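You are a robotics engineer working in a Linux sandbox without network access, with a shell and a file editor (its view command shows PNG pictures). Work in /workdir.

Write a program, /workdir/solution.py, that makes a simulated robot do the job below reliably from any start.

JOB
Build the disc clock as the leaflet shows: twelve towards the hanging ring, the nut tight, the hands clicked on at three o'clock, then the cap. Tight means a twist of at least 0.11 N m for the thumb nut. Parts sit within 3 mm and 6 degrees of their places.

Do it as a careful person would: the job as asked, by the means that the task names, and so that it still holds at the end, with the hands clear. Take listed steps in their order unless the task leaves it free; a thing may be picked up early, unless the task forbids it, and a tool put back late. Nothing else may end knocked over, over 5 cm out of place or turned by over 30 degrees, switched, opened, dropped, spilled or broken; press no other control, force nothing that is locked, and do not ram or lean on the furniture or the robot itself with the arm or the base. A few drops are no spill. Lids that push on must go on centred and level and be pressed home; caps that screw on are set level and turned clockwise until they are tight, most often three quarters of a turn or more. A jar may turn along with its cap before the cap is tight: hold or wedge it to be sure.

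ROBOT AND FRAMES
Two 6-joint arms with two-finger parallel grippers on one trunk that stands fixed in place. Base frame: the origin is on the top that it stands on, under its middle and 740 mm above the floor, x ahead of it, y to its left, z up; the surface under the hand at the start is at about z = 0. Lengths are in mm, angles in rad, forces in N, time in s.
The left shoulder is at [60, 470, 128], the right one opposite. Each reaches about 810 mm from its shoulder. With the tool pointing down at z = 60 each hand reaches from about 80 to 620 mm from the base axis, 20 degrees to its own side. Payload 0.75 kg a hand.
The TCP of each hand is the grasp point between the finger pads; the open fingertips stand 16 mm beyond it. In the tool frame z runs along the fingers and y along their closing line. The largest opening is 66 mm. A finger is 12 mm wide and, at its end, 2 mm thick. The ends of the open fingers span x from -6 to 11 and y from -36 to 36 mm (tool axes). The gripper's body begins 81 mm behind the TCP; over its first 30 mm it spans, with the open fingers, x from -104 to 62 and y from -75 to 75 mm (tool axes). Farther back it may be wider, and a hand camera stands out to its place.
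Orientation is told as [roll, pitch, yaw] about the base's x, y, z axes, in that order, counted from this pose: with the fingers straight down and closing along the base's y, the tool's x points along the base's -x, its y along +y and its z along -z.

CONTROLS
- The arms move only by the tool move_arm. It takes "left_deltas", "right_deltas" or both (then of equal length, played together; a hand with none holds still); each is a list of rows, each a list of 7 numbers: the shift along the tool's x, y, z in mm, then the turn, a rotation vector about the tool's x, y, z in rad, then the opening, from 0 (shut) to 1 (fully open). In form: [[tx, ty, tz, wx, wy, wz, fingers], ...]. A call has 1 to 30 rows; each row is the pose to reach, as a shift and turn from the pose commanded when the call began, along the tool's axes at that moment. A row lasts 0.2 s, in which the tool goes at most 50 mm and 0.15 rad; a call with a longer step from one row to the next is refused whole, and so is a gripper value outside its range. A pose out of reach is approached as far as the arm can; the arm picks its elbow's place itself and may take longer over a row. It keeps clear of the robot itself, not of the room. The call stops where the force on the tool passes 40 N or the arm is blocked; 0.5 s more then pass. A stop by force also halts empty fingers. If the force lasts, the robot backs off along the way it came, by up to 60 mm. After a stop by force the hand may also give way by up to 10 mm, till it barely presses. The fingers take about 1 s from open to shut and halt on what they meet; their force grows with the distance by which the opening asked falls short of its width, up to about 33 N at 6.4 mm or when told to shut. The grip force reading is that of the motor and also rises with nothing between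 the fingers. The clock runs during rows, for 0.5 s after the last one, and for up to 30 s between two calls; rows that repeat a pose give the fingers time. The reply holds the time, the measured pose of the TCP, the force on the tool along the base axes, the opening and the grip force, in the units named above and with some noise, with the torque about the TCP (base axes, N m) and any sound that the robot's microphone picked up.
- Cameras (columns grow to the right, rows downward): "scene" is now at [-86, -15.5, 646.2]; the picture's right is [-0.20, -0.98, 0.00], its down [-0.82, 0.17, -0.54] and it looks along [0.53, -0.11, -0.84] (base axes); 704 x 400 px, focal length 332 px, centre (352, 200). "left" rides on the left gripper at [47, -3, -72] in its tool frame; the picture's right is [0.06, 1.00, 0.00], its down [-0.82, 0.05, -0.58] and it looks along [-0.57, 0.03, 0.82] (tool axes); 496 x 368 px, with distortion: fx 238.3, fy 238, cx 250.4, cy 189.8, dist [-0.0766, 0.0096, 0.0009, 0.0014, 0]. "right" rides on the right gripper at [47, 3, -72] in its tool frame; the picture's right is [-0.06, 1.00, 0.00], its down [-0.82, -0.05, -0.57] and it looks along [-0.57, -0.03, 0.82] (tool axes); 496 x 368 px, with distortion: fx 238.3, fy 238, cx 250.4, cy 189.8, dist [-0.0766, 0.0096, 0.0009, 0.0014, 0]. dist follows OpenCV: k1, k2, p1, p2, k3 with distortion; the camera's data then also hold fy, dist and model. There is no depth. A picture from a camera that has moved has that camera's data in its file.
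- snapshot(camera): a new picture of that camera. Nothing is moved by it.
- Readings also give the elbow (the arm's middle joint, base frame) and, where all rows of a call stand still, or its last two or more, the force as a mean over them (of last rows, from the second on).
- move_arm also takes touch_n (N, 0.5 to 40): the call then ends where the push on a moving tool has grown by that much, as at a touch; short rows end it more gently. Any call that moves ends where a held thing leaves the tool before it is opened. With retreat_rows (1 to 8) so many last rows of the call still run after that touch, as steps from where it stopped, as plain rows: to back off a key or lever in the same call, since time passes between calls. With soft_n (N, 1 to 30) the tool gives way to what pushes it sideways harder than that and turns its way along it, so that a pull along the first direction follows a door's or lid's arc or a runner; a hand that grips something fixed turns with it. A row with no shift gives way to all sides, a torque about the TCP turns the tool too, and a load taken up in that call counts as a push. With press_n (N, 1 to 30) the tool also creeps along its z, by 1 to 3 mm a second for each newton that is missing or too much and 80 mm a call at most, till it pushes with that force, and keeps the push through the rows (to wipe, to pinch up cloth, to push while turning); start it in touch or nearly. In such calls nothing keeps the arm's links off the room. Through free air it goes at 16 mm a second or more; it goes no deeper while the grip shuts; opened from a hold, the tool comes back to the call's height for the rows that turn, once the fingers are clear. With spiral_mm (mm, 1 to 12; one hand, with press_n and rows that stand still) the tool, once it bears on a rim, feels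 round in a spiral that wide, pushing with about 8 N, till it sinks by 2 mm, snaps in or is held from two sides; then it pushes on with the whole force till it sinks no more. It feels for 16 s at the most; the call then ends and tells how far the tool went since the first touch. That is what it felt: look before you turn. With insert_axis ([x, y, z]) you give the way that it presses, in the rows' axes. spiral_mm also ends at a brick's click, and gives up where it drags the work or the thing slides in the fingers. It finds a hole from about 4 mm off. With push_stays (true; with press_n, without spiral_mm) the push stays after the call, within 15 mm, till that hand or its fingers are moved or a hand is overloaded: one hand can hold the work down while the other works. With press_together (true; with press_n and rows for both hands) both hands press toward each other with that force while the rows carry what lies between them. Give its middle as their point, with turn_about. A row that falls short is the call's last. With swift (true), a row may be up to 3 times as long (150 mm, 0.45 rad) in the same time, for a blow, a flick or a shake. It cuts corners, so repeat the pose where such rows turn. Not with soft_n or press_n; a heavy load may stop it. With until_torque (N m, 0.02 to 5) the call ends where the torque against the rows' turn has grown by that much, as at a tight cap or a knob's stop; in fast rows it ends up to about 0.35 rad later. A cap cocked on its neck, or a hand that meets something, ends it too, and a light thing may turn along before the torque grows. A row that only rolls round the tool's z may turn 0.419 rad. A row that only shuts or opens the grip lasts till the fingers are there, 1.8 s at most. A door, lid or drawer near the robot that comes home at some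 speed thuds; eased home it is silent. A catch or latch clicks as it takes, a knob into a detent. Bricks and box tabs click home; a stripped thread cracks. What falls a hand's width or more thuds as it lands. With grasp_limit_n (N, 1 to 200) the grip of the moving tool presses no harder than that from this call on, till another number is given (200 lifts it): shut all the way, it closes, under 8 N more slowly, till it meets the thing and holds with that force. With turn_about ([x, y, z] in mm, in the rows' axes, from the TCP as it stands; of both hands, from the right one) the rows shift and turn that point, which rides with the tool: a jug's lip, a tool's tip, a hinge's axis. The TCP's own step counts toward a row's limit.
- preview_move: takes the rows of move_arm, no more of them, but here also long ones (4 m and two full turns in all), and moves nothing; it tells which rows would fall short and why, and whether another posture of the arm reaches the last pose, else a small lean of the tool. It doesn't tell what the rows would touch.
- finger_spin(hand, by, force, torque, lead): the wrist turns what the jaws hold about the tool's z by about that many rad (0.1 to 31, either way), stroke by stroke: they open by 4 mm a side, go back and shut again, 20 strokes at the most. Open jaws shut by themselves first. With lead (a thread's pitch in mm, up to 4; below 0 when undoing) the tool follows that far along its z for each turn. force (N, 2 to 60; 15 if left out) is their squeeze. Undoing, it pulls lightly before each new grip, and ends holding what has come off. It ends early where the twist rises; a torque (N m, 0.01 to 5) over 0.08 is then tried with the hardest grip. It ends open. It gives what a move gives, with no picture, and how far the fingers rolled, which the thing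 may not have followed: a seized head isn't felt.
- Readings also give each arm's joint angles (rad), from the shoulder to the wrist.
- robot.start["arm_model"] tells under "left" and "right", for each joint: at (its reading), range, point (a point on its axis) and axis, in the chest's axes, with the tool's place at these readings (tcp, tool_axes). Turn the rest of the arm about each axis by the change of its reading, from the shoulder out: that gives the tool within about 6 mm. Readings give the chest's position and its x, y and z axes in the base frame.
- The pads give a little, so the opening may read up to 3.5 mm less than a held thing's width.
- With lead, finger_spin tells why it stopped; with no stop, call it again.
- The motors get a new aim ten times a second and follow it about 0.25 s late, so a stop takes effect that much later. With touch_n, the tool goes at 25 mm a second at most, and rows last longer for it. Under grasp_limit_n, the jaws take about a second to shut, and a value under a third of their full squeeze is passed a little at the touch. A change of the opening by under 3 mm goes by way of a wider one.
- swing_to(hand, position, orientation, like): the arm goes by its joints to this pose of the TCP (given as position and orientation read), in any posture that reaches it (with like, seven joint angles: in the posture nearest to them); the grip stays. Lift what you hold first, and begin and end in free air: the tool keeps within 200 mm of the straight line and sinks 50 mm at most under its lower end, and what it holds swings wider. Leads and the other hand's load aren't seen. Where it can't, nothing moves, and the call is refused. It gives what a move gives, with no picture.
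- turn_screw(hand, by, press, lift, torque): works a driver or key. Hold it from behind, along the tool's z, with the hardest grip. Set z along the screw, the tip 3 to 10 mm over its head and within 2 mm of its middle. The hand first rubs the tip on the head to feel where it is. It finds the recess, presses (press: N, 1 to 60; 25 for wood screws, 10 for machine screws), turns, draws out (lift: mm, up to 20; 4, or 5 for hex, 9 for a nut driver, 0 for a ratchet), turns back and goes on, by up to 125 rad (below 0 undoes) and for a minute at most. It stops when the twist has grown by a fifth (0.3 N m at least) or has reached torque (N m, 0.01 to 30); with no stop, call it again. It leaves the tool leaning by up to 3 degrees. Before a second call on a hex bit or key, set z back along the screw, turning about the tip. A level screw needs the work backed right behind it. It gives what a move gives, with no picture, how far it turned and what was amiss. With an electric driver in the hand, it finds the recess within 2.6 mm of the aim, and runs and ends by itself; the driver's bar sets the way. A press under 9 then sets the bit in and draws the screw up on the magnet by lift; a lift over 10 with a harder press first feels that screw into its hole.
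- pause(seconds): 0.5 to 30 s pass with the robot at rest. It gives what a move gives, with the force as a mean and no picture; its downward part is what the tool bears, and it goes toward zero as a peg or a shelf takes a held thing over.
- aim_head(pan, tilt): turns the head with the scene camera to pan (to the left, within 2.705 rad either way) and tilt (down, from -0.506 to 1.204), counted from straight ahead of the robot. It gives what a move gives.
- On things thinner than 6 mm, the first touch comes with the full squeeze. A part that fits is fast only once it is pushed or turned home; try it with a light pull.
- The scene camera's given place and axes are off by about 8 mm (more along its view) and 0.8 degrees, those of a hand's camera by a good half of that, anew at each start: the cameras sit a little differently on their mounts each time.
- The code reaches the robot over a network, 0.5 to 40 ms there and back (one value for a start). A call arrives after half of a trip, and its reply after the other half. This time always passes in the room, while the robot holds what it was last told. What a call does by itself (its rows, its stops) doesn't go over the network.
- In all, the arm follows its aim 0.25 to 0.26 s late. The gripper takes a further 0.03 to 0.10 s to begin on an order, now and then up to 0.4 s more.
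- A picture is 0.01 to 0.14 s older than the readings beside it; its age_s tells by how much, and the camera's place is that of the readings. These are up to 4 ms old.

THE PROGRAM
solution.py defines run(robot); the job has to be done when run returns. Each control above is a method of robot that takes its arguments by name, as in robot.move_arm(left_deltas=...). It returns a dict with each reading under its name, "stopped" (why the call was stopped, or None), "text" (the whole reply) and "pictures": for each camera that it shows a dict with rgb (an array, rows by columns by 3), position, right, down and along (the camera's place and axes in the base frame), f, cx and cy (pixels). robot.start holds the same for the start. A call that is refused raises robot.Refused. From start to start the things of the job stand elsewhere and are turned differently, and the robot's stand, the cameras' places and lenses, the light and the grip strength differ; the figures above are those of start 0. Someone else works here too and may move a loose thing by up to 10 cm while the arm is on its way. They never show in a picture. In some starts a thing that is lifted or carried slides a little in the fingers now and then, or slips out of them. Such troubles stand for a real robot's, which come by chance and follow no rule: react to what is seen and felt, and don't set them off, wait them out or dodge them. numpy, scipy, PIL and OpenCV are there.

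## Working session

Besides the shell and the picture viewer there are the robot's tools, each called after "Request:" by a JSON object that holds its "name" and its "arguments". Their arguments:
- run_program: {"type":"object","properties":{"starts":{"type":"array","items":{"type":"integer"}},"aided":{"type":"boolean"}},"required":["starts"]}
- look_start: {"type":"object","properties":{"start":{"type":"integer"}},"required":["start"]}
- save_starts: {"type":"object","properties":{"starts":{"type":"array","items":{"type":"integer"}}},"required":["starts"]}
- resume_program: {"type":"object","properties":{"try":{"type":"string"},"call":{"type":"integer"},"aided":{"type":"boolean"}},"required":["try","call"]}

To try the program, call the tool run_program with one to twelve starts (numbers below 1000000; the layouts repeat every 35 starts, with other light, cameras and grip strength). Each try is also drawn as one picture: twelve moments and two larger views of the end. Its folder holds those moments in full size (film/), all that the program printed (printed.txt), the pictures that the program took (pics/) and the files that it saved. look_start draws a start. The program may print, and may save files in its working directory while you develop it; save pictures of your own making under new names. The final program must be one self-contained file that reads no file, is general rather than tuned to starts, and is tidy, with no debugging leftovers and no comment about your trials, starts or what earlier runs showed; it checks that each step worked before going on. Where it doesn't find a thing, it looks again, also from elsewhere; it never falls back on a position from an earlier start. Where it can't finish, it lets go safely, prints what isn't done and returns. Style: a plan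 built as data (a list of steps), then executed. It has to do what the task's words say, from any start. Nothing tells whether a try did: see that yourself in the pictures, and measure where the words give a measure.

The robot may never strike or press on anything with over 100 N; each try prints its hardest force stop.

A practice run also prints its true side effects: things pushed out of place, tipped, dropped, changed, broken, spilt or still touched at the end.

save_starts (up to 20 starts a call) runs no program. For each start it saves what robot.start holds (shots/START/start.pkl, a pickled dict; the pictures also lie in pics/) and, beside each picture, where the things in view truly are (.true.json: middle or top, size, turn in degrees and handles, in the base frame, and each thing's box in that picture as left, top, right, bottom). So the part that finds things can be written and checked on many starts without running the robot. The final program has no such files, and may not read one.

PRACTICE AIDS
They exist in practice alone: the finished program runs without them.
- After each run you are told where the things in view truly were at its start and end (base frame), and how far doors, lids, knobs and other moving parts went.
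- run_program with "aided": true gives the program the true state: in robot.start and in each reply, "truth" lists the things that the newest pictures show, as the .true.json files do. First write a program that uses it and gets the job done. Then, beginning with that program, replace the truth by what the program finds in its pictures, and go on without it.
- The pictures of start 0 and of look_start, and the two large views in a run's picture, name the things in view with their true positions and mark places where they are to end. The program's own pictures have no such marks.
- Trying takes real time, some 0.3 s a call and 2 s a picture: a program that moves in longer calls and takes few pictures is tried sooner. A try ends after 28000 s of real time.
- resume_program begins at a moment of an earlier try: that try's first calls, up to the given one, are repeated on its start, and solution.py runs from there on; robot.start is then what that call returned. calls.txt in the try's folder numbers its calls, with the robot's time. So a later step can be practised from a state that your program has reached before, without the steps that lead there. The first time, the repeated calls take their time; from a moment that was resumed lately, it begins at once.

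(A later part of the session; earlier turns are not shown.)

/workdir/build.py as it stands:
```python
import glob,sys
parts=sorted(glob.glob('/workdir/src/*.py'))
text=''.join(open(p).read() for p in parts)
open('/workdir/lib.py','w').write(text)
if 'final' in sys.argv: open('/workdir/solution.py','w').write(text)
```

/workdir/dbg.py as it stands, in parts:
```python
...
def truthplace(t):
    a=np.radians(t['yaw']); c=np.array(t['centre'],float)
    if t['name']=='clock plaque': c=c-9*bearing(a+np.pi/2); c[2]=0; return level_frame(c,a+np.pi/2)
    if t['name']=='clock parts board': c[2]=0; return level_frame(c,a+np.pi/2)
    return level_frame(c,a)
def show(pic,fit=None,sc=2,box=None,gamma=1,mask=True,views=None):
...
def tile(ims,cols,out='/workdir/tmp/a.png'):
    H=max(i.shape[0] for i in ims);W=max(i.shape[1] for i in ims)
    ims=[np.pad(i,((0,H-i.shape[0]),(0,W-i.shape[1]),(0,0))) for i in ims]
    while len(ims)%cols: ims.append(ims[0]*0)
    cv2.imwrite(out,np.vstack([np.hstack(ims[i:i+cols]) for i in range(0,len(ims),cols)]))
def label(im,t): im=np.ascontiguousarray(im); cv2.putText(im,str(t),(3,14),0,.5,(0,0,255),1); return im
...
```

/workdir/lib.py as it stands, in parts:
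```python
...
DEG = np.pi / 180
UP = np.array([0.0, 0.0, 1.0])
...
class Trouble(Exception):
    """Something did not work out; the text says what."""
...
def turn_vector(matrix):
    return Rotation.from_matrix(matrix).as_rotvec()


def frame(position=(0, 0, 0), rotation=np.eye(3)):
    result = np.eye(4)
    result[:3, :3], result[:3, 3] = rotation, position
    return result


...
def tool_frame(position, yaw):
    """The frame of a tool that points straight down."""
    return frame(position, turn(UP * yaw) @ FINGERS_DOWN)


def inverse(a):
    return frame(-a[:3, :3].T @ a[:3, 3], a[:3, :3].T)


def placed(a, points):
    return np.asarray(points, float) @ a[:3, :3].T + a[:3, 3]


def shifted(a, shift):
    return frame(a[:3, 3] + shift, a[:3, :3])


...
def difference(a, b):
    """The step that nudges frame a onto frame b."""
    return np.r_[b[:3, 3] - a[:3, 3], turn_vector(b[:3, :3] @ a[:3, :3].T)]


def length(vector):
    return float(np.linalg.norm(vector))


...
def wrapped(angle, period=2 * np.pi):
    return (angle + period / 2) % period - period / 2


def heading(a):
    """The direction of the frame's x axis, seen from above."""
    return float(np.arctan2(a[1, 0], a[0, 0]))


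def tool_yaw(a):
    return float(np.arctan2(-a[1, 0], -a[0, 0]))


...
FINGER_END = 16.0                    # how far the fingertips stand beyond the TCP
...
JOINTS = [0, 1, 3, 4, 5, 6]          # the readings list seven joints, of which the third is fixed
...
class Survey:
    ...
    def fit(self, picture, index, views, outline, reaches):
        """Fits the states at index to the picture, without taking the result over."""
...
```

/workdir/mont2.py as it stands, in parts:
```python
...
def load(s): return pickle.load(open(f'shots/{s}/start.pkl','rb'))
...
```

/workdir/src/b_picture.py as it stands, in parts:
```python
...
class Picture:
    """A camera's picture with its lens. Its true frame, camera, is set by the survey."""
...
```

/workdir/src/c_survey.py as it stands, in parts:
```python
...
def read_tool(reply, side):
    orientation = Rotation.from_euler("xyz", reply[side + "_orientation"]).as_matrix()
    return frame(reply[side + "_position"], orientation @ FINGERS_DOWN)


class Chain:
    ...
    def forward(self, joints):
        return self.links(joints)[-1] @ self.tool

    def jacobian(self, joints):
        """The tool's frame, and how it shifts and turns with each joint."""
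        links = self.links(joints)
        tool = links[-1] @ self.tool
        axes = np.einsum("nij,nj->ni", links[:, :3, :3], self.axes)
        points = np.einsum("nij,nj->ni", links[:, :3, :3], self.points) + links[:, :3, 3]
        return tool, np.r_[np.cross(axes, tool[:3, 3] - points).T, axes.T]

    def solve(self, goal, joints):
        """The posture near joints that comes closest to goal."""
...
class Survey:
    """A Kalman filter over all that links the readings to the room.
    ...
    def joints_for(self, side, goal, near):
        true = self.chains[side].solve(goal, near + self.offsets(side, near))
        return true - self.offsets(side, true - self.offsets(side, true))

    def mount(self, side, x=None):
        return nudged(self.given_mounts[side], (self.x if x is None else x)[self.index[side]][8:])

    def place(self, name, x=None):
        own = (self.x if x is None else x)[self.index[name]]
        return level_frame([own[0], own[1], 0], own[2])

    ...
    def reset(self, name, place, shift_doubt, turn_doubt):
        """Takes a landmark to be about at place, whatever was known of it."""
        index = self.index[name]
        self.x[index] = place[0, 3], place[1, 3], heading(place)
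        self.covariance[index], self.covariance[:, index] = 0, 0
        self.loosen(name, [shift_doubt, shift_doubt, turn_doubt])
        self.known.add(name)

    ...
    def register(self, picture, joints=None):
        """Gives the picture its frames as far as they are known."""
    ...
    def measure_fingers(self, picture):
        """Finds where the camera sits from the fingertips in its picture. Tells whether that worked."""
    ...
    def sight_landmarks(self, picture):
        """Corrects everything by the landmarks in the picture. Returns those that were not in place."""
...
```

View /workdir/tmp/a.png

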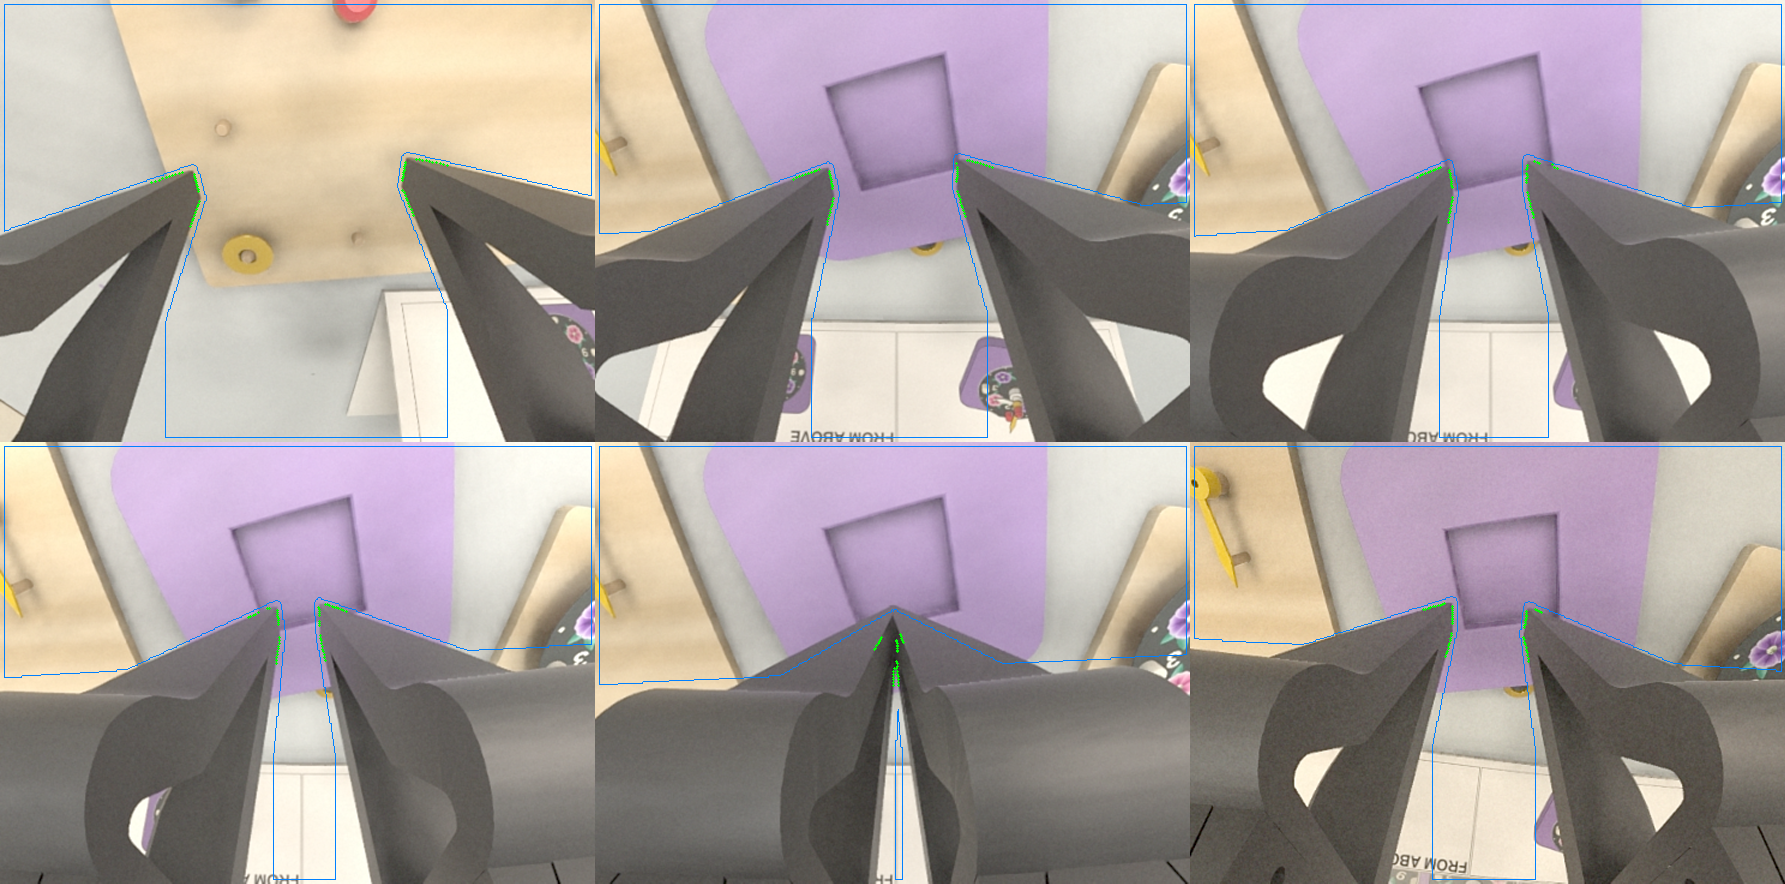

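```bash
cd /workdir && cat > src/d_arm.py <<'E'


# ---------------------------------------------------------------- arms

FULL_OPENING = 66.0
PLAY = np.array([0.27, 0.7, 0.5, 0.2, 0.2, 0.35]) * DEG     # how far a joint trails its aim by friction
DETOUR = np.array([1.0, -2.0, 1.5, 1.5, -1.5, 0.0]) * DEG   # where a repeatable approach starts from


class Arm:
    """Moves one arm to frames in the room, allowing for its sag and its friction.

    joints is the posture that the motors read; aim is the posture that they are taken to be told.
    """

    def __init__(self, robot, survey, side):
        self.robot, self.survey, self.side = robot, survey, side
        self.chain = survey.chains[side]
        self.opening = FULL_OPENING
        self.read(robot.start)
        self.aim = self.joints + self.sag(self.joints)

    def read(self, reply):
        side = self.side
        self.reply = reply
        self.joints = self.chain.solve(read_tool(reply, side), np.array(reply[side + "_joint angles"])[JOINTS])
        self.width = reply[side + "_gripper_width"]
        self.force = np.array(reply.get(side + "_mean force", reply[side + "_ft_force"]))

    @property
    def tool(self):
        return self.survey.tool(self.side, self.joints)

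    def sag(self, joints):
        levers = self.chain.jacobian(joints)[1][2, 1:3]
        return np.r_[0, levers * [0.95 / 500, 0.25 / 300], 0, 0, 0] * DEG

    def posture(self, goal):
        """The readings at which the tool is at goal, or None if it is out of reach."""
        away = goal[:3, 3] - self.chain.shoulder
        waist = np.arctan2(away[1], away[0])
        joints = self.survey.joints_for(self.side, goal, np.array([waist, 0, 1.6, 0, 1.6, wrapped(waist - tool_yaw(goal))]))
        joints[5] = wrapped(joints[5])
        inside = np.all((joints > self.chain.limits[:, 0] + 0.05) & (joints < self.chain.limits[:, 1] - 0.05))
        return joints if inside and length(difference(self.survey.tool(self.side, joints), goal)[:3]) < 0.5 else None

    def send(self, aims, **options):
        """One call of move_arm. Returns why it stopped, or None."""
        origin, rows = inverse(self.chain.forward(self.aim)), []
        for aim in aims:
            step = origin @ self.chain.forward(aim)
            rows.append([*step[:3, 3].tolist(), *turn_vector(step[:3, :3]).tolist(), self.opening / FULL_OPENING])
        self.read(self.robot.move_arm(**{self.side + "_deltas": rows}, **options))
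        stopped = self.reply["stopped"]
        self.aim = self.joints + self.sag(self.joints) if stopped else aims[-1]
        return stopped

    def follow(self, postures, hold=2, trust=1.0, **options):
        """Leads the joints through postures. trust is how far the outcome corrects the believed aim."""
        before, friction, aims = self.joints, np.clip(self.aim - self.joints - self.sag(self.joints), -PLAY, PLAY), []
        moved = np.zeros(6, bool)
        for joints in postures:
            friction = np.clip(friction + 8 * (joints - before), -PLAY, PLAY)
            moved |= np.abs(joints - self.joints) > 0.5 * DEG
            aims.append(joints + self.sag(joints) + friction)
            before = joints
        aims += aims[-1:] * hold
        for first in range(0, len(aims), 30):
            stopped = self.send(aims[first:first + 30], **options)
            if stopped:
                return stopped
        self.aim = self.aim + trust * moved * (self.joints - postures[-1])
        return None

    def line(self, goal, step):
        """Postures that take the tool straight to goal, by about step mm a row."""
        start, end = self.tool, self.posture(goal)
        if end is None:
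            raise Trouble(f"the {self.side} hand cannot reach {goal[:3, 3].round()}")
        distance = length(goal[:3, 3] - start[:3, 3])
        turning = abs(end[0] - end[5] - self.joints[0] + self.joints[5]) + length((end - self.joints)[3:5]) / 2
        count = int(max(distance / step, turning / 0.11, abs(end[0] - self.joints[0]) / 0.11)) + 1
        postures = []
        for share in np.arange(1, count + 1) / count:
            near = self.joints + share * (end - self.joints)
            between = frame(start[:3, 3] + share * (goal[:3, 3] - start[:3, 3]), self.survey.tool(self.side, near)[:3, :3])
            postures.append(self.survey.joints_for(self.side, between, near))
        return postures

    def go(self, goal, step=28.0, **options):
        """Moves through free air."""
        stopped = self.follow(self.line(goal, step), **options)
        if stopped:
            raise Trouble(f"the {self.side} arm was stopped: {stopped}")

    def land(self, goal, tolerance, tries=8, point=(0, 0, FINGER_END)):
        """Comes to goal from the same side again and again, till point on the tool is on its spot."""
        end = self.posture(goal)
        for attempt in range(tries):
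            self.follow([end + DETOUR * share for share in (0.6, 1, 1, 0.75, 0.5, 0.25, 0)], 3, 1 / (attempt + 1))
            error = placed(self.tool, point) - placed(goal, point)
            if length(error[:2]) < tolerance:
                break
        return error

    def grip(self, opening, **options):
        self.opening = float(np.clip(opening, 0, FULL_OPENING))
        self.send([self.aim] * 3, **options)

    def look(self):
        picture = Picture(self.side, self.robot.snapshot(camera=self.side)["pictures"][self.side], self.width)
        self.survey.register(picture, self.joints)
        return picture
E
python3 build.py
cat > x.py <<'E'
"""aided experiment harness"""
import pickle,numpy as np
from dbg import *
class Spy:
    def __init__(s,robot):
        s.r=robot; s.start=robot.start; s.Refused=robot.Refused; s.T={}; s.calls=[]; s.n=0; s.note(robot.start)
    def note(s,r):
        for t in r.get('truth',[]): s.T[t['name']]=t
    def __getattr__(s,k):
        f=getattr(s.r,k)
        def g(**a):
            r=f(**a); s.n+=1
            if k=='snapshot': s.note(r)
            s.calls.append((k,a,{q:v for q,v in r.items() if q!='pictures'})); return r
        return g
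class X:
    def __init__(s,robot,state=None):
        s.robot=Spy(robot); s.T=s.robot.T; s.pics=[]
        if state is None:
            s.S=Survey(robot.start); s.R=Arm(s.robot,s.S,'right'); s.L=Arm(s.robot,s.S,'left')
            s.S.reset('plaque',truthplace(s.T['clock plaque']),.4,.3*DEG); s.S.reset('board',truthplace(s.T['clock parts board']),.4,.2*DEG)
        else:
            d=pickle.load(open(state,'rb')); s.S=d['S']; s.T.update(d['T']); s.robot.n=d['n']
            s.R,s.L=Arm.__new__(Arm),Arm.__new__(Arm)
            for a,k in((s.R,'R'),(s.L,'L')): a.__dict__.update(d[k]); a.robot=s.robot; a.survey=s.S; a.chain=s.S.chains[a.side]
    def mark(s,name):
        f=lambda a:{k:v for k,v in a.__dict__.items() if k not in('robot','survey','chain')}
        pickle.dump(dict(S=s.S,T=s.T,R=f(s.R),L=f(s.L),n=s.robot.n),open(name+'.pkl','wb')); print('MARK',name,s.robot.n)
    def see(s,arm,tag='',fingers=False,land=True):
        p=arm.look()
        if fingers:
            p.clear[3:-3,3:-3]=1
            if not s.S.measure_fingers(p): print('fingers failed')
            s.S.register(p,arm.joints)
        if land:
            m=s.S.sight_landmarks(p)
            if m: print('missing',m,tag)
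        p.tag=tag; p.truth={k:dict(v) for k,v in s.T.items()}; p.mount=s.S.mount(arm.side); p.plaque=s.S.place('plaque'); s.pics.append(p); return p
    def c(s,name): return np.array(s.T[name]['centre'],float)
    def t(s,name): t=s.T[name]; return f"{name.split()[-1]} {t['centre']} y{t['yaw']} t{t['tilt']} {t['foot_top_z']}"
    def save(s): pickle.dump((s.pics,s.robot.calls),open('log.pkl','wb'))
def waist(arm,p): d=np.array(p)[:2]-arm.chain.shoulder[:2]; return np.arctan2(d[1],d[0])
def at(p,z,yaw,x=0.0):
    "tool frame with fingertips at height z and tool point (x,0) over p"
    T=tool_frame([p[0],p[1],z+16],yaw); return shifted(T,-x*T[:3,0])
def err(arm,goal): d=difference(goal,arm.tool); return f"{d[:3].round(1)} {(d[3:]/DEG).round(1)}"
E
cat > solution.py <<'E'
import sys; sys.path.insert(0,'/workdir')
from x import *
def run(robot):
    x=X(robot)
    try: work(x)
    finally: x.save()
def work(x):
    R,L,S=x.R,x.L,x.S
    b=x.c('clock parts board'); P=S.place('plaque'); p=P[:3,3]
    R.go(at(b+[20,0,0],130,0)); x.see(R,'board',True)
    R.go(at(b+[0,20,0],130,1.4)); x.see(R,'board')
    R.go(at(p,90,waist(R,p))); x.see(R,'plaque')
    R.go(at(p,90,0)); x.see(R,'plaque')
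    m=x.c('clock movement'); yaw=np.radians(x.T['clock movement']['yaw']); w=waist(R,m)
    yaw=w+wrapped(yaw-w,np.pi/2)
    R.go(at(m,90,yaw,2.5)); x.see(R,'over movement'); m=x.c('clock movement'); print(x.t('clock movement'))
    g=at(m,35,yaw,2.5); R.go(g); print('hover',err(R,g)); x.see(R,'over movement')
    g=at(m,7,yaw,2.5); R.go(g,6); print('down',err(R,g)); x.see(R,'at movement')
    R.grip(0); print('grip',R.width,R.reply['right_grasp_force'],err(R,g)); x.see(R,'gripped')
    R.go(at(m,70,yaw,2.5),12); x.see(R,'lifted'); print(x.t('clock movement'),placed(inverse(R.tool),x.c('clock movement')))
    P=S.place('plaque'); p=P[:3,3]; w=waist(R,p); yaw=w+wrapped(heading(P)-w,np.pi/2)
    R.go(at(p,70,yaw,2.5)); x.see(R,'over pocket')
    held=placed(inverse(R.tool),x.c('clock movement')); print('held',held)
    p=S.place('plaque')[:3,3]
    g=at(p,31,yaw,held[0]); R.go(g,10); print(err(R,g)); print('land',R.land(g,.4),x.robot.n); x.see(R,'landed'); print(x.t('clock movement'),p)
    x.mark('a')
    g=at(p,19,yaw,held[0]); st=R.follow(R.line(g,1.5),touch_n=5); print(st,R.reply['text'][:200],err(R,g),R.force); x.see(R,'in'); print(x.t('clock movement'))
    R.grip(66); x.see(R,'released'); print(x.t('clock movement'),x.t('clock plaque'))
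    R.go(at(p,90,yaw),10); x.see(R,'after')
    x.mark('b')
E
```

```text
(no output)
```

Request:
{"name": "run_program", "arguments": {"starts": [3,8,20], "aided": true}}

```text
start 3: the program crashed; ended at 12 s after 9 calls; force stops 0; side effects: none; picture: runs/010_start3/film.png
truly, at the start (base frame, mm): clock plaque middle [234.0, 45.0, 10.0], turned -167.0 degrees; rubber spacer middle [80.0, -297.0, 5.0], turned 105.0 degrees; painted dial middle [139.0, 279.0, 35.0], turned -35.0 degrees; brass washer middle [273.0, -260.0, 18.0], turned -90.0 degrees; clock movement middle [297.0, -176.0, 40.0], turned -7.0 degrees; thumb nut middle [177.0, -269.0, 14.0], turned 29.0 degrees; hour hand middle [138.0, -194.0, 21.0], turned -90.0 degrees; minute hand middle [147.0, -125.0, 21.0], turned -90.0 degrees; centre cap middle [216.0, -174.0, 15.0], turned -120.0 degrees; clock leaflet middle [438.0, 40.0, 133.0], turned -90.0 degrees; clock parts board middle [198.0, -185.0, 12.0], turned -90.0 degrees; dial rest middle [139.0, 279.0, 18.0], turned -60.0 degrees
truly, at the end (base frame, mm): clock plaque middle [234.0, 45.0, 10.0], turned -167.0 degrees; rubber spacer middle [80.0, -297.0, 5.0], turned 105.0 degrees; painted dial middle [139.0, 279.0, 35.0], turned -35.0 degrees; brass washer middle [273.0, -260.0, 18.0], turned -90.0 degrees; clock movement middle [297.0, -176.0, 40.0], turned -7.0 degrees; thumb nut middle [177.0, -269.0, 14.0], turned 29.0 degrees; hour hand middle [138.0, -194.0, 21.0], turned -90.0 degrees; minute hand middle [147.0, -125.0, 21.0], turned -90.0 degrees; centre cap middle [216.0, -174.0, 15.0], turned -120.0 degrees; clock leaflet middle [438.0, 40.0, 133.0], turned -90.0 degrees; dial rest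 middle [139.0, 279.0, 18.0], turned -60.0 degrees; clock parts board middle [198.0, -185.0, 12.0], turned -90.0 degrees
Traceback (most recent call last):
  File "solution.py", line 5, in run
    try: work(x)
         ~~~~^^^
  File "solution.py", line 16, in work
    R.go(at(m,90,yaw,2.5)); x.see(R,'over movement'); m=x.c('clock movement'); print(x.t('clock movement'))
    ~~~~^^^^^^^^^^^^^^^^^^
  File "/workdir/lib.py", line 617, in go
    stopped = self.follow(self.line(goal, step), **options)
  File "/workdir/lib.py", line 594, in follow
    stopped = self.send(aims[first:first + 30], **options)
  File "/workdir/lib.py", line 578, in send
    self.read(self.robot.move_arm(**{self.side + "_deltas": rows}, **options))
              ~~~~~~~~~~~~~~~~~~~^^^^^^^^^^^^^^^^^^^^^^^^^^^^^^^^^^^^^^^^^^^^
  File "/workdir/x.py", line 12, in g
    r=f(**a); s.n+=1
Refused: row 1 steps farther than a row can; nothing moved

start 8: the program ran to its end; ended at 43 s after 32 calls; force stops 0; side effects: none; picture: runs/010_start8/film.png
truly, at the start (base frame, mm): clock plaque middle [181.0, 34.0, 10.0], turned -84.0 degrees; rubber spacer middle [367.0, -266.0, 5.0], turned 79.0 degrees; painted dial middle [139.0, 235.0, 35.0], turned -38.0 degrees; brass washer middle [273.0, -260.0, 18.0], turned -90.0 degrees; clock movement middle [281.0, -113.0, 40.0], turned -108.0 degrees; thumb nut middle [188.0, -267.0, 14.0], turned 28.0 degrees; hour hand middle [138.0, -194.0, 21.0], turned -90.0 degrees; minute hand middle [147.0, -125.0, 21.0], turned -90.0 degrees; centre cap middle [203.0, -161.0, 15.0], turned -122.0 degrees; clock leaflet middle [438.0, 40.0, 133.0], turned -90.0 degrees; clock parts board middle [198.0, -185.0, 12.0], turned -90.0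 degrees; dial rest middle [139.0, 235.0, 18.0], turned -63.0 degrees
truly, at the end (base frame, mm): clock plaque middle [180.0, 33.0, 10.0], turned -84.0 degrees; painted dial middle [139.0, 235.0, 35.0], turned -38.0 degrees; brass washer middle [273.0, -260.0, 18.0], turned -90.0 degrees; clock movement middle [171.0, 33.0, 44.0], turned -83.0 degrees; thumb nut middle [188.0, -267.0, 14.0], turned 28.0 degrees; hour hand middle [138.0, -194.0, 21.0], turned -90.0 degrees; minute hand middle [147.0, -125.0, 21.0], turned -90.0 degrees; clock leaflet middle [438.0, 40.0, 133.0], turned -90.0 degrees; dial rest middle [139.0, 235.0, 18.0], turned -63.0 degrees; clock parts board middle [198.0, -185.0, 12.0], turned -90.0 degrees
fingers failed
movement [281.0, -113.0, 40.0] y-108.0 t0 [9.0, 70.0]
hover [ 0.9  2.  -1.1] [-0.2  0.3 -0.1]
down [-0.2 -1.   3.5] [-0.2 -0.   0. ]
missing ['board'] at movement
grip 55.1 24.6 [-3.   0.6  3.7] [ 0.  -0.2  0.5]
missing ['board'] gripped
movement [282.0, -112.0, 97.0] y-108.0 t0 [66.0, 128.0] [  1.07  -0.25 -12.52]
held [  2.07  -0.68 -12.98]
[ 1.2 -2.4  0.3] [-0.2 -0.2 -0.5]
land [ 0.11 -0.12 -0.05] 25
movement [173.0, 33.0, 60.0] y-84.0 t0 [29.0, 91.0] [172.24  33.08   0.  ]
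MARK a 26
stopped in row 9 (right hand): the force on the tool changed by as much as was asked; the commanded pose now lies on the row's line, as far along as the tool got clock: 39.4
left_position: [331.5, 120.2, 214.0]
left_orientation: [0.018, 0.012, -0.005]
left_ft_force: [1.2, -0.8, -0.8]
left_ft_torque: [0.01, 0.0, -0.02]
left_gripper_width: 65.9
left_grasp_force: [ 1.5 -1.5  2.9] [-0.1 -0.3 -0.2] [0.3 0.5 0.7]
movement [174.0, 32.0, 51.0] y-84.0 t0 [20.0, 81.0]
movement [171.0, 33.0, 44.0] y-83.0 t0 [13.0, 74.0] plaque [180.0, 33.0, 10.0] y-84.0 t0 [0.0, 20.0]
MARK b 32

start 20: the program ran to its end; ended at 54 s after 36 calls; force stops 0; side effects: none; picture: runs/010_start20/film.png
truly, at the start (base frame, mm): clock plaque middle [180.0, 40.0, 10.0], turned -100.0 degrees; rubber spacer middle [240.0, -334.0, 5.0], turned -111.0 degrees; painted dial middle [135.0, 270.0, 35.0], turned -68.0 degrees; brass washer middle [273.0, -260.0, 18.0], turned -90.0 degrees; clock movement middle [337.0, -279.0, 31.0], turned -173.0 degrees; thumb nut middle [163.0, -269.0, 14.0], turned 58.0 degrees; hour hand middle [138.0, -194.0, 21.0], turned -90.0 degrees; minute hand middle [147.0, -125.0, 21.0], turned -90.0 degrees; centre cap middle [231.0, -185.0, 15.0], turned -99.0 degrees; clock leaflet middle [426.0, 0.0, 133.0], turned -91.0 degrees; clock parts board middle [198.0, -185.0, 12.0], turned -90.0 degrees; dial rest middle [135.0, 270.0, 18.0], turned -93.0 degrees
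truly, at the end (base frame, mm): clock plaque middle [179.0, 39.0, 10.0], turned -101.0 degrees; rubber spacer middle [240.0, -334.0, 5.0], turned -111.0 degrees; painted dial middle [135.0, 270.0, 35.0], turned -68.0 degrees; brass washer middle [273.0, -260.0, 18.0], turned -90.0 degrees; clock movement middle [171.0, 43.0, 47.0], turned -101.0 degrees; thumb nut middle [163.0, -269.0, 14.0], turned 58.0 degrees; hour hand middle [138.0, -194.0, 21.0], turned -90.0 degrees; minute hand middle [147.0, -125.0, 21.0], turned -90.0 degrees; centre cap middle [231.0, -185.0, 15.0], turned -99.0 degrees; clock leaflet middle [426.0, 0.0, 133.0], turned -91.0 degrees; clock parts board middle [198.0, -185.0, 12.0], turned -90.0 degrees; dial rest middle [135.0, 270.0, 18.0], turned -93.0 degrees
missing ['board'] over movement
movement [337.0, -279.0, 31.0] y-173.0 t0 [0.0, 61.0]
hover [-1.7  2.5 -2.4] [ 0.1  0.9 -0.3]
missing ['board'] over movement
down [-0.5  0.8  0.3] [-0.1 -0.1  0.2]
grip 55.0 32.4 [-0.3  0.4  0.2] [-0.1 -0.1  0.6]
missing ['board'] lifted
movement [336.0, -278.0, 96.0] y-173.0 t1 [65.0, 127.0] [ 2.33 -0.11 -8.33]
held [10.97  0.51 -0.14]
[ 0.5  0.4 -0.2] [ 0.2  0.1 -0.6]
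land [-0.13  1.05  0.09] 29
movement [171.0, 43.0, 47.0] y-101.0 t8 [13.0, 82.0] [171.23  41.66   0.  ]
MARK a 30
stopped in row 3 (right hand): the force on the tool changed by as much as was asked; the commanded pose now lies on the row's line, as far along as the tool got clock: 50.3
left_position: [344.7, 70.8, 213.0]
left_orientation: [0.014, 0.017, -0.007]
left_ft_force: [0.6, -0.6, 0.5]
left_ft_torque: [0.04, 0.04, 0.01]
left_gripper_width: 66.0
left_grasp_force: 0 [ 0.9  1.5 12. ] [ 0.1 -0.1 -0.6] [-0.6  0.1  1.2]
movement [171.0, 44.0, 47.0] y-101.0 t9 [12.0, 81.0]
movement [171.0, 43.0, 47.0] y-101.0 t9 [12.0, 81.0] plaque [179.0, 39.0, 10.0] y-101.0 t0 [0.0, 20.0]
MARK b 36
```

```bash
cd /workdir && cat > v.py <<'E'
import sys
from dbg import *
# v.py run idx,idx,... [scale] [box] [cols]
pics,calls=pickle.load(open(f'runs/{sys.argv[1]}/log.pkl','rb'))
idx=[int(i) for i in sys.argv[2].split(',')] if sys.argv[2]!='all' else range(len(pics))
sc=float(sys.argv[3]) if len(sys.argv)>3 else 1
box=[int(v) for v in sys.argv[4].split(',')] if len(sys.argv)>4 and sys.argv[4]!='-' else None
tile([label(show(pics[i],None,sc,box,gamma=.7,mask=False),f'{i} {pics[i].tag}') for i in idx],int(sys.argv[5]) if len(sys.argv)>5 else 3)
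E
python3 v.py 010_start20 4,5,6,7,8,9,10,12,13 1.2 60,0,440,280; python3 - <<'E'
import pickle,sys
sys.path.insert(0,'/workdir')
from dbg import *
pics,calls=pickle.load(open('/workdir/runs/010_start20/log.pkl','rb'))
for k,a,r in calls:
    if k=='move_arm': print(round(r['clock'],1),len(a['right_deltas']),r['right_gripper_width'],r['right_grasp_force'],r['right_ft_force'],r['stopped'] and r['stopped'][:60],[l for l in r['text'].split('\n') if 'sound' in l or 'hear' in l])
E
```

```text
2.1 8 66.0 0.1 [1.0, 3.0, 1.0] None []
6.0 16 66.0 0.0 [-0.9, -2.8, -1.6] None []
8.6 10 66.0 0.0 [-0.2, -5.8, -1.2] None []
12.2 15 66.0 0.0 [0.0, 0.2, -2.0] None []
15.9 15 66.0 0.1 [2.4, 1.2, 0.4] None []
17.3 4 66.0 0.0 [0.6, 1.5, 1.1] None []
19.3 7 66.0 0.0 [-0.4, 0.4, 1.4] None []
20.9 3 55.0 32.4 [1.1, 2.0, 6.8] None []
23.1 8 55.0 32.7 [-0.7, -0.3, -1.8] None []
27.0 16 55.0 33.2 [-1.3, -6.4, -1.6] None []
28.8 6 55.0 33.4 [-0.5, 1.1, 3.7] None []
31.3 10 55.0 32.8 [-2.7, -4.1, 0.4] None []
33.9 10 55.0 32.8 [-3.3, -5.7, -0.4] None []
36.4 10 55.0 32.9 [-3.3, -4.6, -0.5] None []
38.9 10 55.0 32.9 [-2.5, -5.6, -0.6] None []
41.4 10 55.0 33.2 [-2.0, -4.5, 0.0] None []
44.0 10 55.0 32.9 [-2.8, -5.0, -0.2] None []
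46.5 10 55.0 32.6 [-1.9, -5.0, 0.0] None []
49.0 10 55.0 33.4 [-2.9, -6.3, -0.8] None []
50.3 11 55.0 32.7 [-0.6, 0.1, 1.2] stopped in row 3 (right hand): the force on the tool changed []
51.7 3 66.0 0.1 [0.1, -0.4, 0.9] None []
54.1 9 66.0 0.0 [0.0, -0.9, -1.6] None []
```

View /workdir/tmp/a.png

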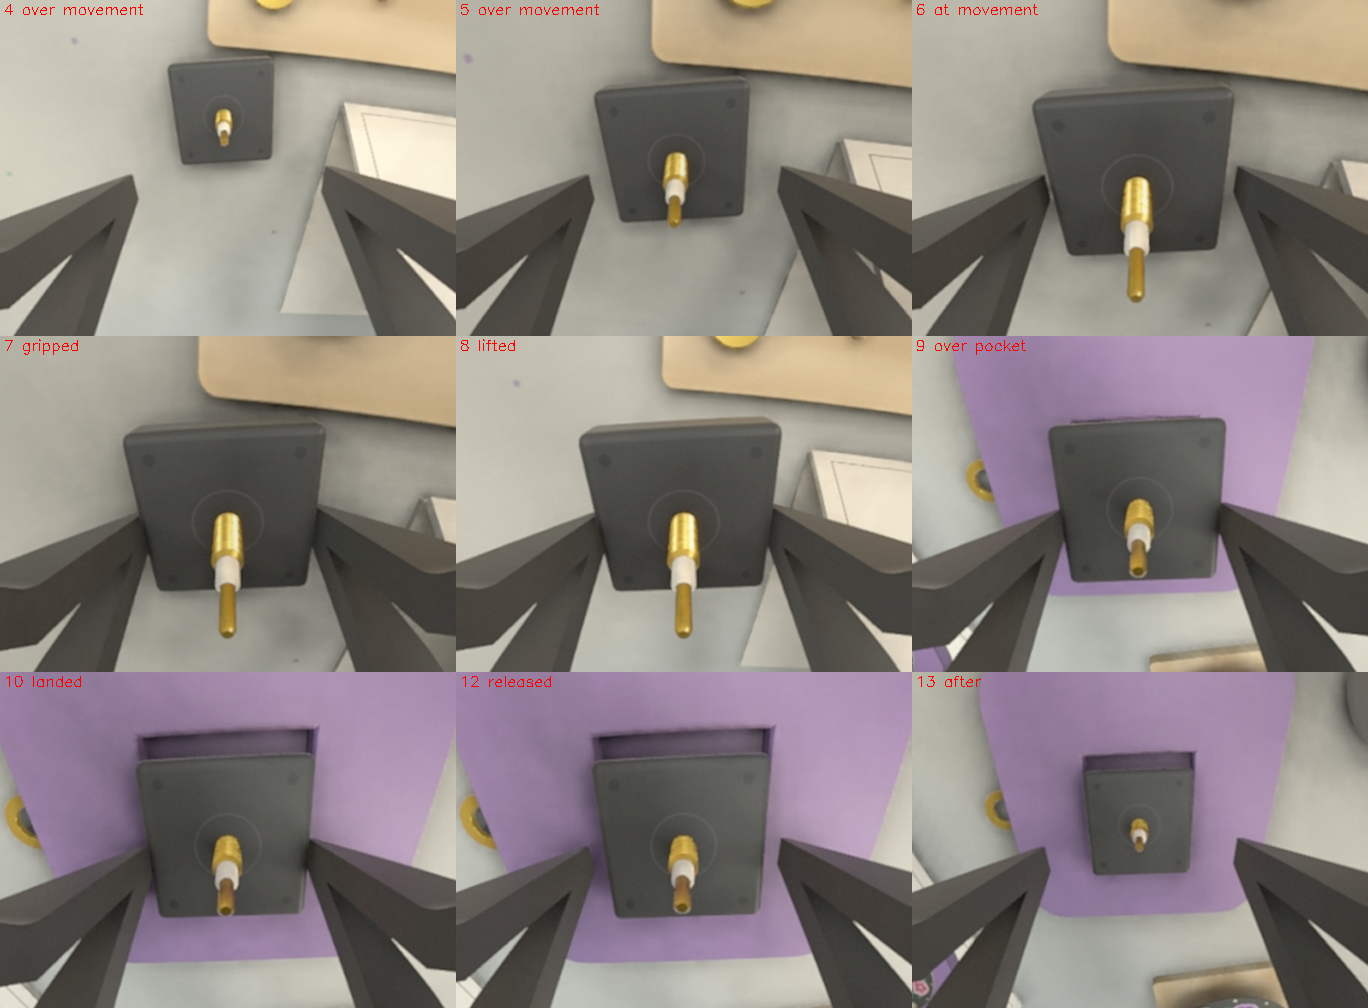

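```bash
cd /workdir
python3 - <<'E'
p='src/d_arm.py'; t=open(p).read()
t=t.replace("""            aims.append(joints + self.sag(joints) + friction)
            before = joints
        aims += aims[-1:] * hold
""","""            last, aim = aims[-1], joints + self.sag(joints) + friction
            step = difference(self.chain.forward(last), self.chain.forward(aim))
            count = int(max(length(step[:3]) / 45, length(step[3:]) / 0.14)) + 1
            aims += [last + (aim - last) * (k + 1) / count for k in range(count)]
            before = joints
        aims = aims[1:] + aims[-1:] * hold
""").replace("-PLAY, PLAY), []\n","-PLAY, PLAY), [self.aim]\n")
open(p,'w').write(t)
E
python3 build.py
cat >> x.py <<'E'
def pick(x,arm,name,ztip,yaw,opening,off=2.5,centre=None,limit=None,high=70):
    c=lambda: x.c(name) if centre is None else centre()
    arm.go(at(c(),max(high,ztip+50),yaw,off)); x.see(arm,'over '+name)
    arm.grip(opening)
    g=at(c(),ztip+18,yaw,off); arm.go(g,10); x.see(arm,'hover '+name)
    g=at(c(),ztip,yaw,off); arm.go(g,5); e=err(arm,g); x.see(arm,'at '+name); before=x.t(name)
    arm.grip(0,**({} if limit is None else dict(grasp_limit_n=limit))); print(name,'down',e,'grip',arm.width,arm.reply[arm.side+'_grasp_force'],err(arm,g)); x.see(arm,'gripped '+name)
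    arm.go(shifted(g,UP*20),4); arm.go(at(c(),100,yaw,off),15); x.see(arm,'lifted '+name)
    held=placed(inverse(arm.tool),c()); print(before,'->',x.t(name),'held',held); return held
def sink(arm,mm,step=1.0,**k):
    "shoulder-only descent"
    lever=arm.chain.jacobian(arm.joints)[1][2,1]; n=max(1,int(abs(mm)/step))
    return arm.follow([arm.joints+np.array([0,-mm/lever,0,0,0,0])*(i+1)/n for i in range(n)],trust=0,**k)
def short(arm): 
    r=arm.reply; return (r['stopped'] or '')[:100]+' '.join(l for l in r['text'].split('\n') if not l.startswith(('left_','right_','clock','chest','head','stopped')))[:300]
E
cat > solution.py <<'E'
import sys; sys.path.insert(0,'/workdir')
from x import *
def run(robot):
    x=X(robot,'/workdir/runs/010_start8/b.pkl')
    try: work(x)
    finally: x.save()
def work(x):
    R,L,S=x.R,x.L,x.S
    L.go(at([300,330],200,0))
    s=x.c('rubber spacer'); p=S.place('plaque')[:3,3]
    R.go(at([230,-150],110,.5))
    held=pick(x,R,'rubber spacer',1.5,waist(R,s),48)
    w=waist(R,p); R.go(at(p,100,w,held[0])); x.see(R,'over spindle'); held=placed(inverse(R.tool),x.c('rubber spacer')); print(held)
    p=S.place('plaque')[:3,3]
    g=at(p,74+3+1.5,w,held[0]); R.go(shifted(g,UP*6),8); print('land',R.land(g,.5)); x.see(R,'landed'); print(x.t('rubber spacer'),x.t('clock movement'))
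    x.mark('a')
    for k in range(5):
        g=shifted(g,-UP*9); st=R.follow(R.line(g,3)); x.see(R,'down',land=False); print(err(R,g),R.force,x.t('rubber spacer'),short(R))
    R.grip(48); x.see(R,'released'); print(x.t('rubber spacer'),x.t('clock movement'),short(R))
    R.go(at(p,100,w),10); x.see(R,'after')
    x.mark('b')
    R.go(at([250,-200],130,.5))
    d=x.c('painted dial'); L.go(at(d,110,waist(L,d))); x.see(L,'over dial',True)
    L.go(at(p,110,waist(L,p))); x.see(L,'over plaque'); L.go(at(p,110,waist(L,p)+1.2)); x.see(L,'over plaque')
    L.go(at(d,70,0)); x.see(L,'over dial'); print(x.t('painted dial'))
    x.mark('c')
E
```

```text
(no output)
```

Request:
{"name": "resume_program", "arguments": {"try": "010_start8", "call": 32, "aided": true}}

```text
start 8: the program crashed; ended at 102 s after 42 calls; force stops 0; side effects: none; picture: runs/011_start8/film.png
truly, at the start (base frame, mm): clock plaque middle [181.0, 34.0, 10.0], turned -84.0 degrees; rubber spacer middle [367.0, -266.0, 5.0], turned 79.0 degrees; painted dial middle [139.0, 235.0, 35.0], turned -38.0 degrees; brass washer middle [273.0, -260.0, 18.0], turned -90.0 degrees; clock movement middle [281.0, -113.0, 40.0], turned -108.0 degrees; thumb nut middle [188.0, -267.0, 14.0], turned 28.0 degrees; hour hand middle [138.0, -194.0, 21.0], turned -90.0 degrees; minute hand middle [147.0, -125.0, 21.0], turned -90.0 degrees; centre cap middle [203.0, -161.0, 15.0], turned -122.0 degrees; clock leaflet middle [438.0, 40.0, 133.0], turned -90.0 degrees; clock parts board middle [198.0, -185.0, 12.0], turned -90.0 degrees; dial rest middle [139.0, 235.0, 18.0], turned -63.0 degrees
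truly, at the end (base frame, mm): clock plaque middle [180.0, 33.0, 10.0], turned -84.0 degrees; rubber spacer middle [171.0, 32.0, 34.0], turned 125.0 degrees; painted dial middle [139.0, 235.0, 35.0], turned -38.0 degrees; brass washer middle [273.0, -260.0, 18.0], turned -90.0 degrees; clock movement middle [171.0, 32.0, 43.0], turned -83.0 degrees; thumb nut middle [188.0, -267.0, 14.0], turned 28.0 degrees; hour hand middle [138.0, -194.0, 21.0], turned -90.0 degrees; minute hand middle [147.0, -125.0, 21.0], turned -90.0 degrees; centre cap middle [203.0, -161.0, 15.0], turned -122.0 degrees; clock parts board middle [198.0, -185.0, 12.0], turned -90.0 degrees; dial rest middle [139.0, 235.0, 18.0], turned -63.0 degrees; clock leaflet middle [438.0, 40.0, 133.0], turned -90.0 degrees
rubber spacer down [ 0.4 -0.3  0.7] [-0.2  0.  -0. ] grip 31.1 25.7 [ 1.8 -1.8  0.2] [-0.2 -0.1 -0.2]
spacer [367.0, -266.0, 5.0] y79.0 t0 [0.0, 9.0] -> spacer [369.0, -267.0, 104.0] y80.0 t0 [99.0, 108.0] held [ 2.11 -0.55 13.13]
[ 4.08  0.72 12.98]
land [ 0.09 -0.24  0.69]
spacer [172.0, 33.0, 82.0] y123.0 t1 [78.0, 87.0] movement [171.0, 33.0, 44.0] y-83.0 t0 [13.0, 74.0]
MARK a 55
[ 0.7  0.6 -0.9] [-0.1 -0.1 -0.2] [0.11 0.18 1.03] spacer [173.0, 34.0, 72.0] y123.0 t1 [68.0, 77.0] right joints allow a turn about the tool's z of: [2.967, -2.967]
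[ 0.6 -0.5  0. ] [-0.  -0.1 -0.1] [0.13 0.72 0.65] spacer [172.0, 32.0, 64.0] y124.0 t1 [59.0, 69.0] right joints allow a turn about the tool's z of: [2.967, -2.967]
[-0.1  1.   0.7] [ 0.2 -0.1  0.1] [0.23 0.7  3.71] spacer [172.0, 34.0, 56.0] y124.0 t1 [51.0, 60.0] right joints allow a turn about the tool's z of: [2.967, -2.967] heard: snap
[-0.7 -0.5  0.2] [ 0.3 -0.1  0.1] [-0.32  0.41  4.6 ] spacer [171.0, 32.0, 47.0] y125.0 t8 [40.0, 55.0] right joints allow a turn about the tool's z of: [2.967, -2.967]
[-0.7 -0.8  2.5] [-0.3  0.  -0. ] [-0.44 -1.26  0.9 ] spacer [171.0, 32.0, 40.0] y125.0 t8 [33.0, 48.0] right joints allow a turn about the tool's z of: [2.967, -2.967]
spacer [171.0, 32.0, 34.0] y125.0 t0 [29.0, 38.0] movement [171.0, 32.0, 43.0] y-83.0 t0 [12.0, 73.0] right joints allow a turn about the tool's z of: [2.967, -2.967]
MARK b 69
Traceback (most recent call last):
  File "solution.py", line 5, in run
    try: work(x)
         ~~~~^^^
  File "solution.py", line 24, in work
    L.go(at(p,110,waist(L,p))); x.see(L,'over plaque'); L.go(at(p,110,waist(L,p)+1.2)); x.see(L,'over plaque')
                                                        ~~~~^^^^^^^^^^^^^^^^^^^^^^^^^^
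  File "/workdir/lib.py", line 620, in go
    stopped = self.follow(self.line(goal, step), **options)
                          ~~~~~~~~~^^^^^^^^^^^^
  File "/workdir/lib.py", line 607, in line
    raise Trouble(f"the {self.side} hand cannot reach {goal[:3, 3].round()}")
lib.Trouble: the left hand cannot reach [172.  33. 126.]
```

```bash
cd /workdir && python3 v.py 011_start8 0,1,2,3,5,6,8,9,10,11,12,13 1.5 140,20,360,220 4; python3 - <<'E'
from x import *
d=pickle.load(open('runs/011_start8/b.pkl','rb')); S=d['S']; ch=S.chains['left']
print(ch.limits,ch.shoulder)
p=[172,33,0]
for dy in (0,.6,1.2,-1.2):
    w=np.arctan2(33-470,172-60); g=at(p,110,w+dy)
    j=S.joints_for('left',g,np.array([w,0,1.6,0,1.6,-dy])); print(j,difference(S.tool('left',j),g))
pics,calls=pickle.load(open('runs/011_start8/log.pkl','rb'))
print([ (i,r['text']) for i,(k,a,r) in enumerate(calls) if 'snap' in r['text'] and k=='move_arm'])
print(calls[-1][0],pics[-1].landmarks)
E
```

```text
[[-3.05  3.05]
 [-1.82  1.22]
 [ 0.03  3.11]
 [-3.05  3.05]
 [-1.83  2.2 ]
 [-3.05  3.05]] [ 59.81 470.02 128.1 ]
[ 1.32  0.35  1.44  0.    1.36 -0.  ] [ 0. -0.  0.  0.  0. -0.]
[1.32 0.35 1.44 0.   1.36 0.6 ] [ 0. -0.  0.  0.  0. -0.]
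[-1.82 -1.97  1.44  0.    3.67 -1.94] [-0. -0. -0. -0.  0.  0.]
[-1.82 -1.97  1.44 -0.    3.67  1.94] [ 0. -0. -0. -0.  0.  0.]
[(27, "clock: 85.4\nleft_position: [297.5, 332.5, 217.1]\nleft_orientation: [0.0, -0.002, 0.002]\nleft_ft_force: [0.2, -0.3, 0.2]\nleft_mean force: [0.77, -0.51, -0.2]\nleft_ft_torque: [0.0, 0.0, 0.01]\nleft_gripper_width: 65.9\nleft_grasp_force: 0.1\nleft_joint angles: [0.525, -0.279, 0.0, 1.904, 0.0, 1.517, 0.525]\nleft_elbow: [38.0, 482.8, 433.0]\nright_position: [172.0, 40.7, 66.9]\nright_orientation: [-0.028, -0.016, 1.353]\nright_ft_force: [0.0, 1.0, 6.7]\nright_mean force: [0.23, 0.7, 3.71]\nright_ft_torque: [-0.1, 0.02, -0.01]\nright_gripper_width: 31.1\nright_grasp_force: 24.9\nright_joint angles: [1.367, 0.641, 0.0, 1.154, -0.03, 1.332, 0.019]\nright_elbow: [106.2, -248.0, 333.0]\nright joints allow a turn about the tool's z of: [2.967, -2.967]\nchest position: [-0.0, -0.0, 128.1]\nchest axes: [[1.0, 0.0, 0.0], [0.0, 1.0, 0.0], [0.0, 0.0, 1.0]]\nhead pan, tilt: [-0.028, 0.942]\nheard: snap")]
snapshot {'board': 77, 'plaque': 90}
```

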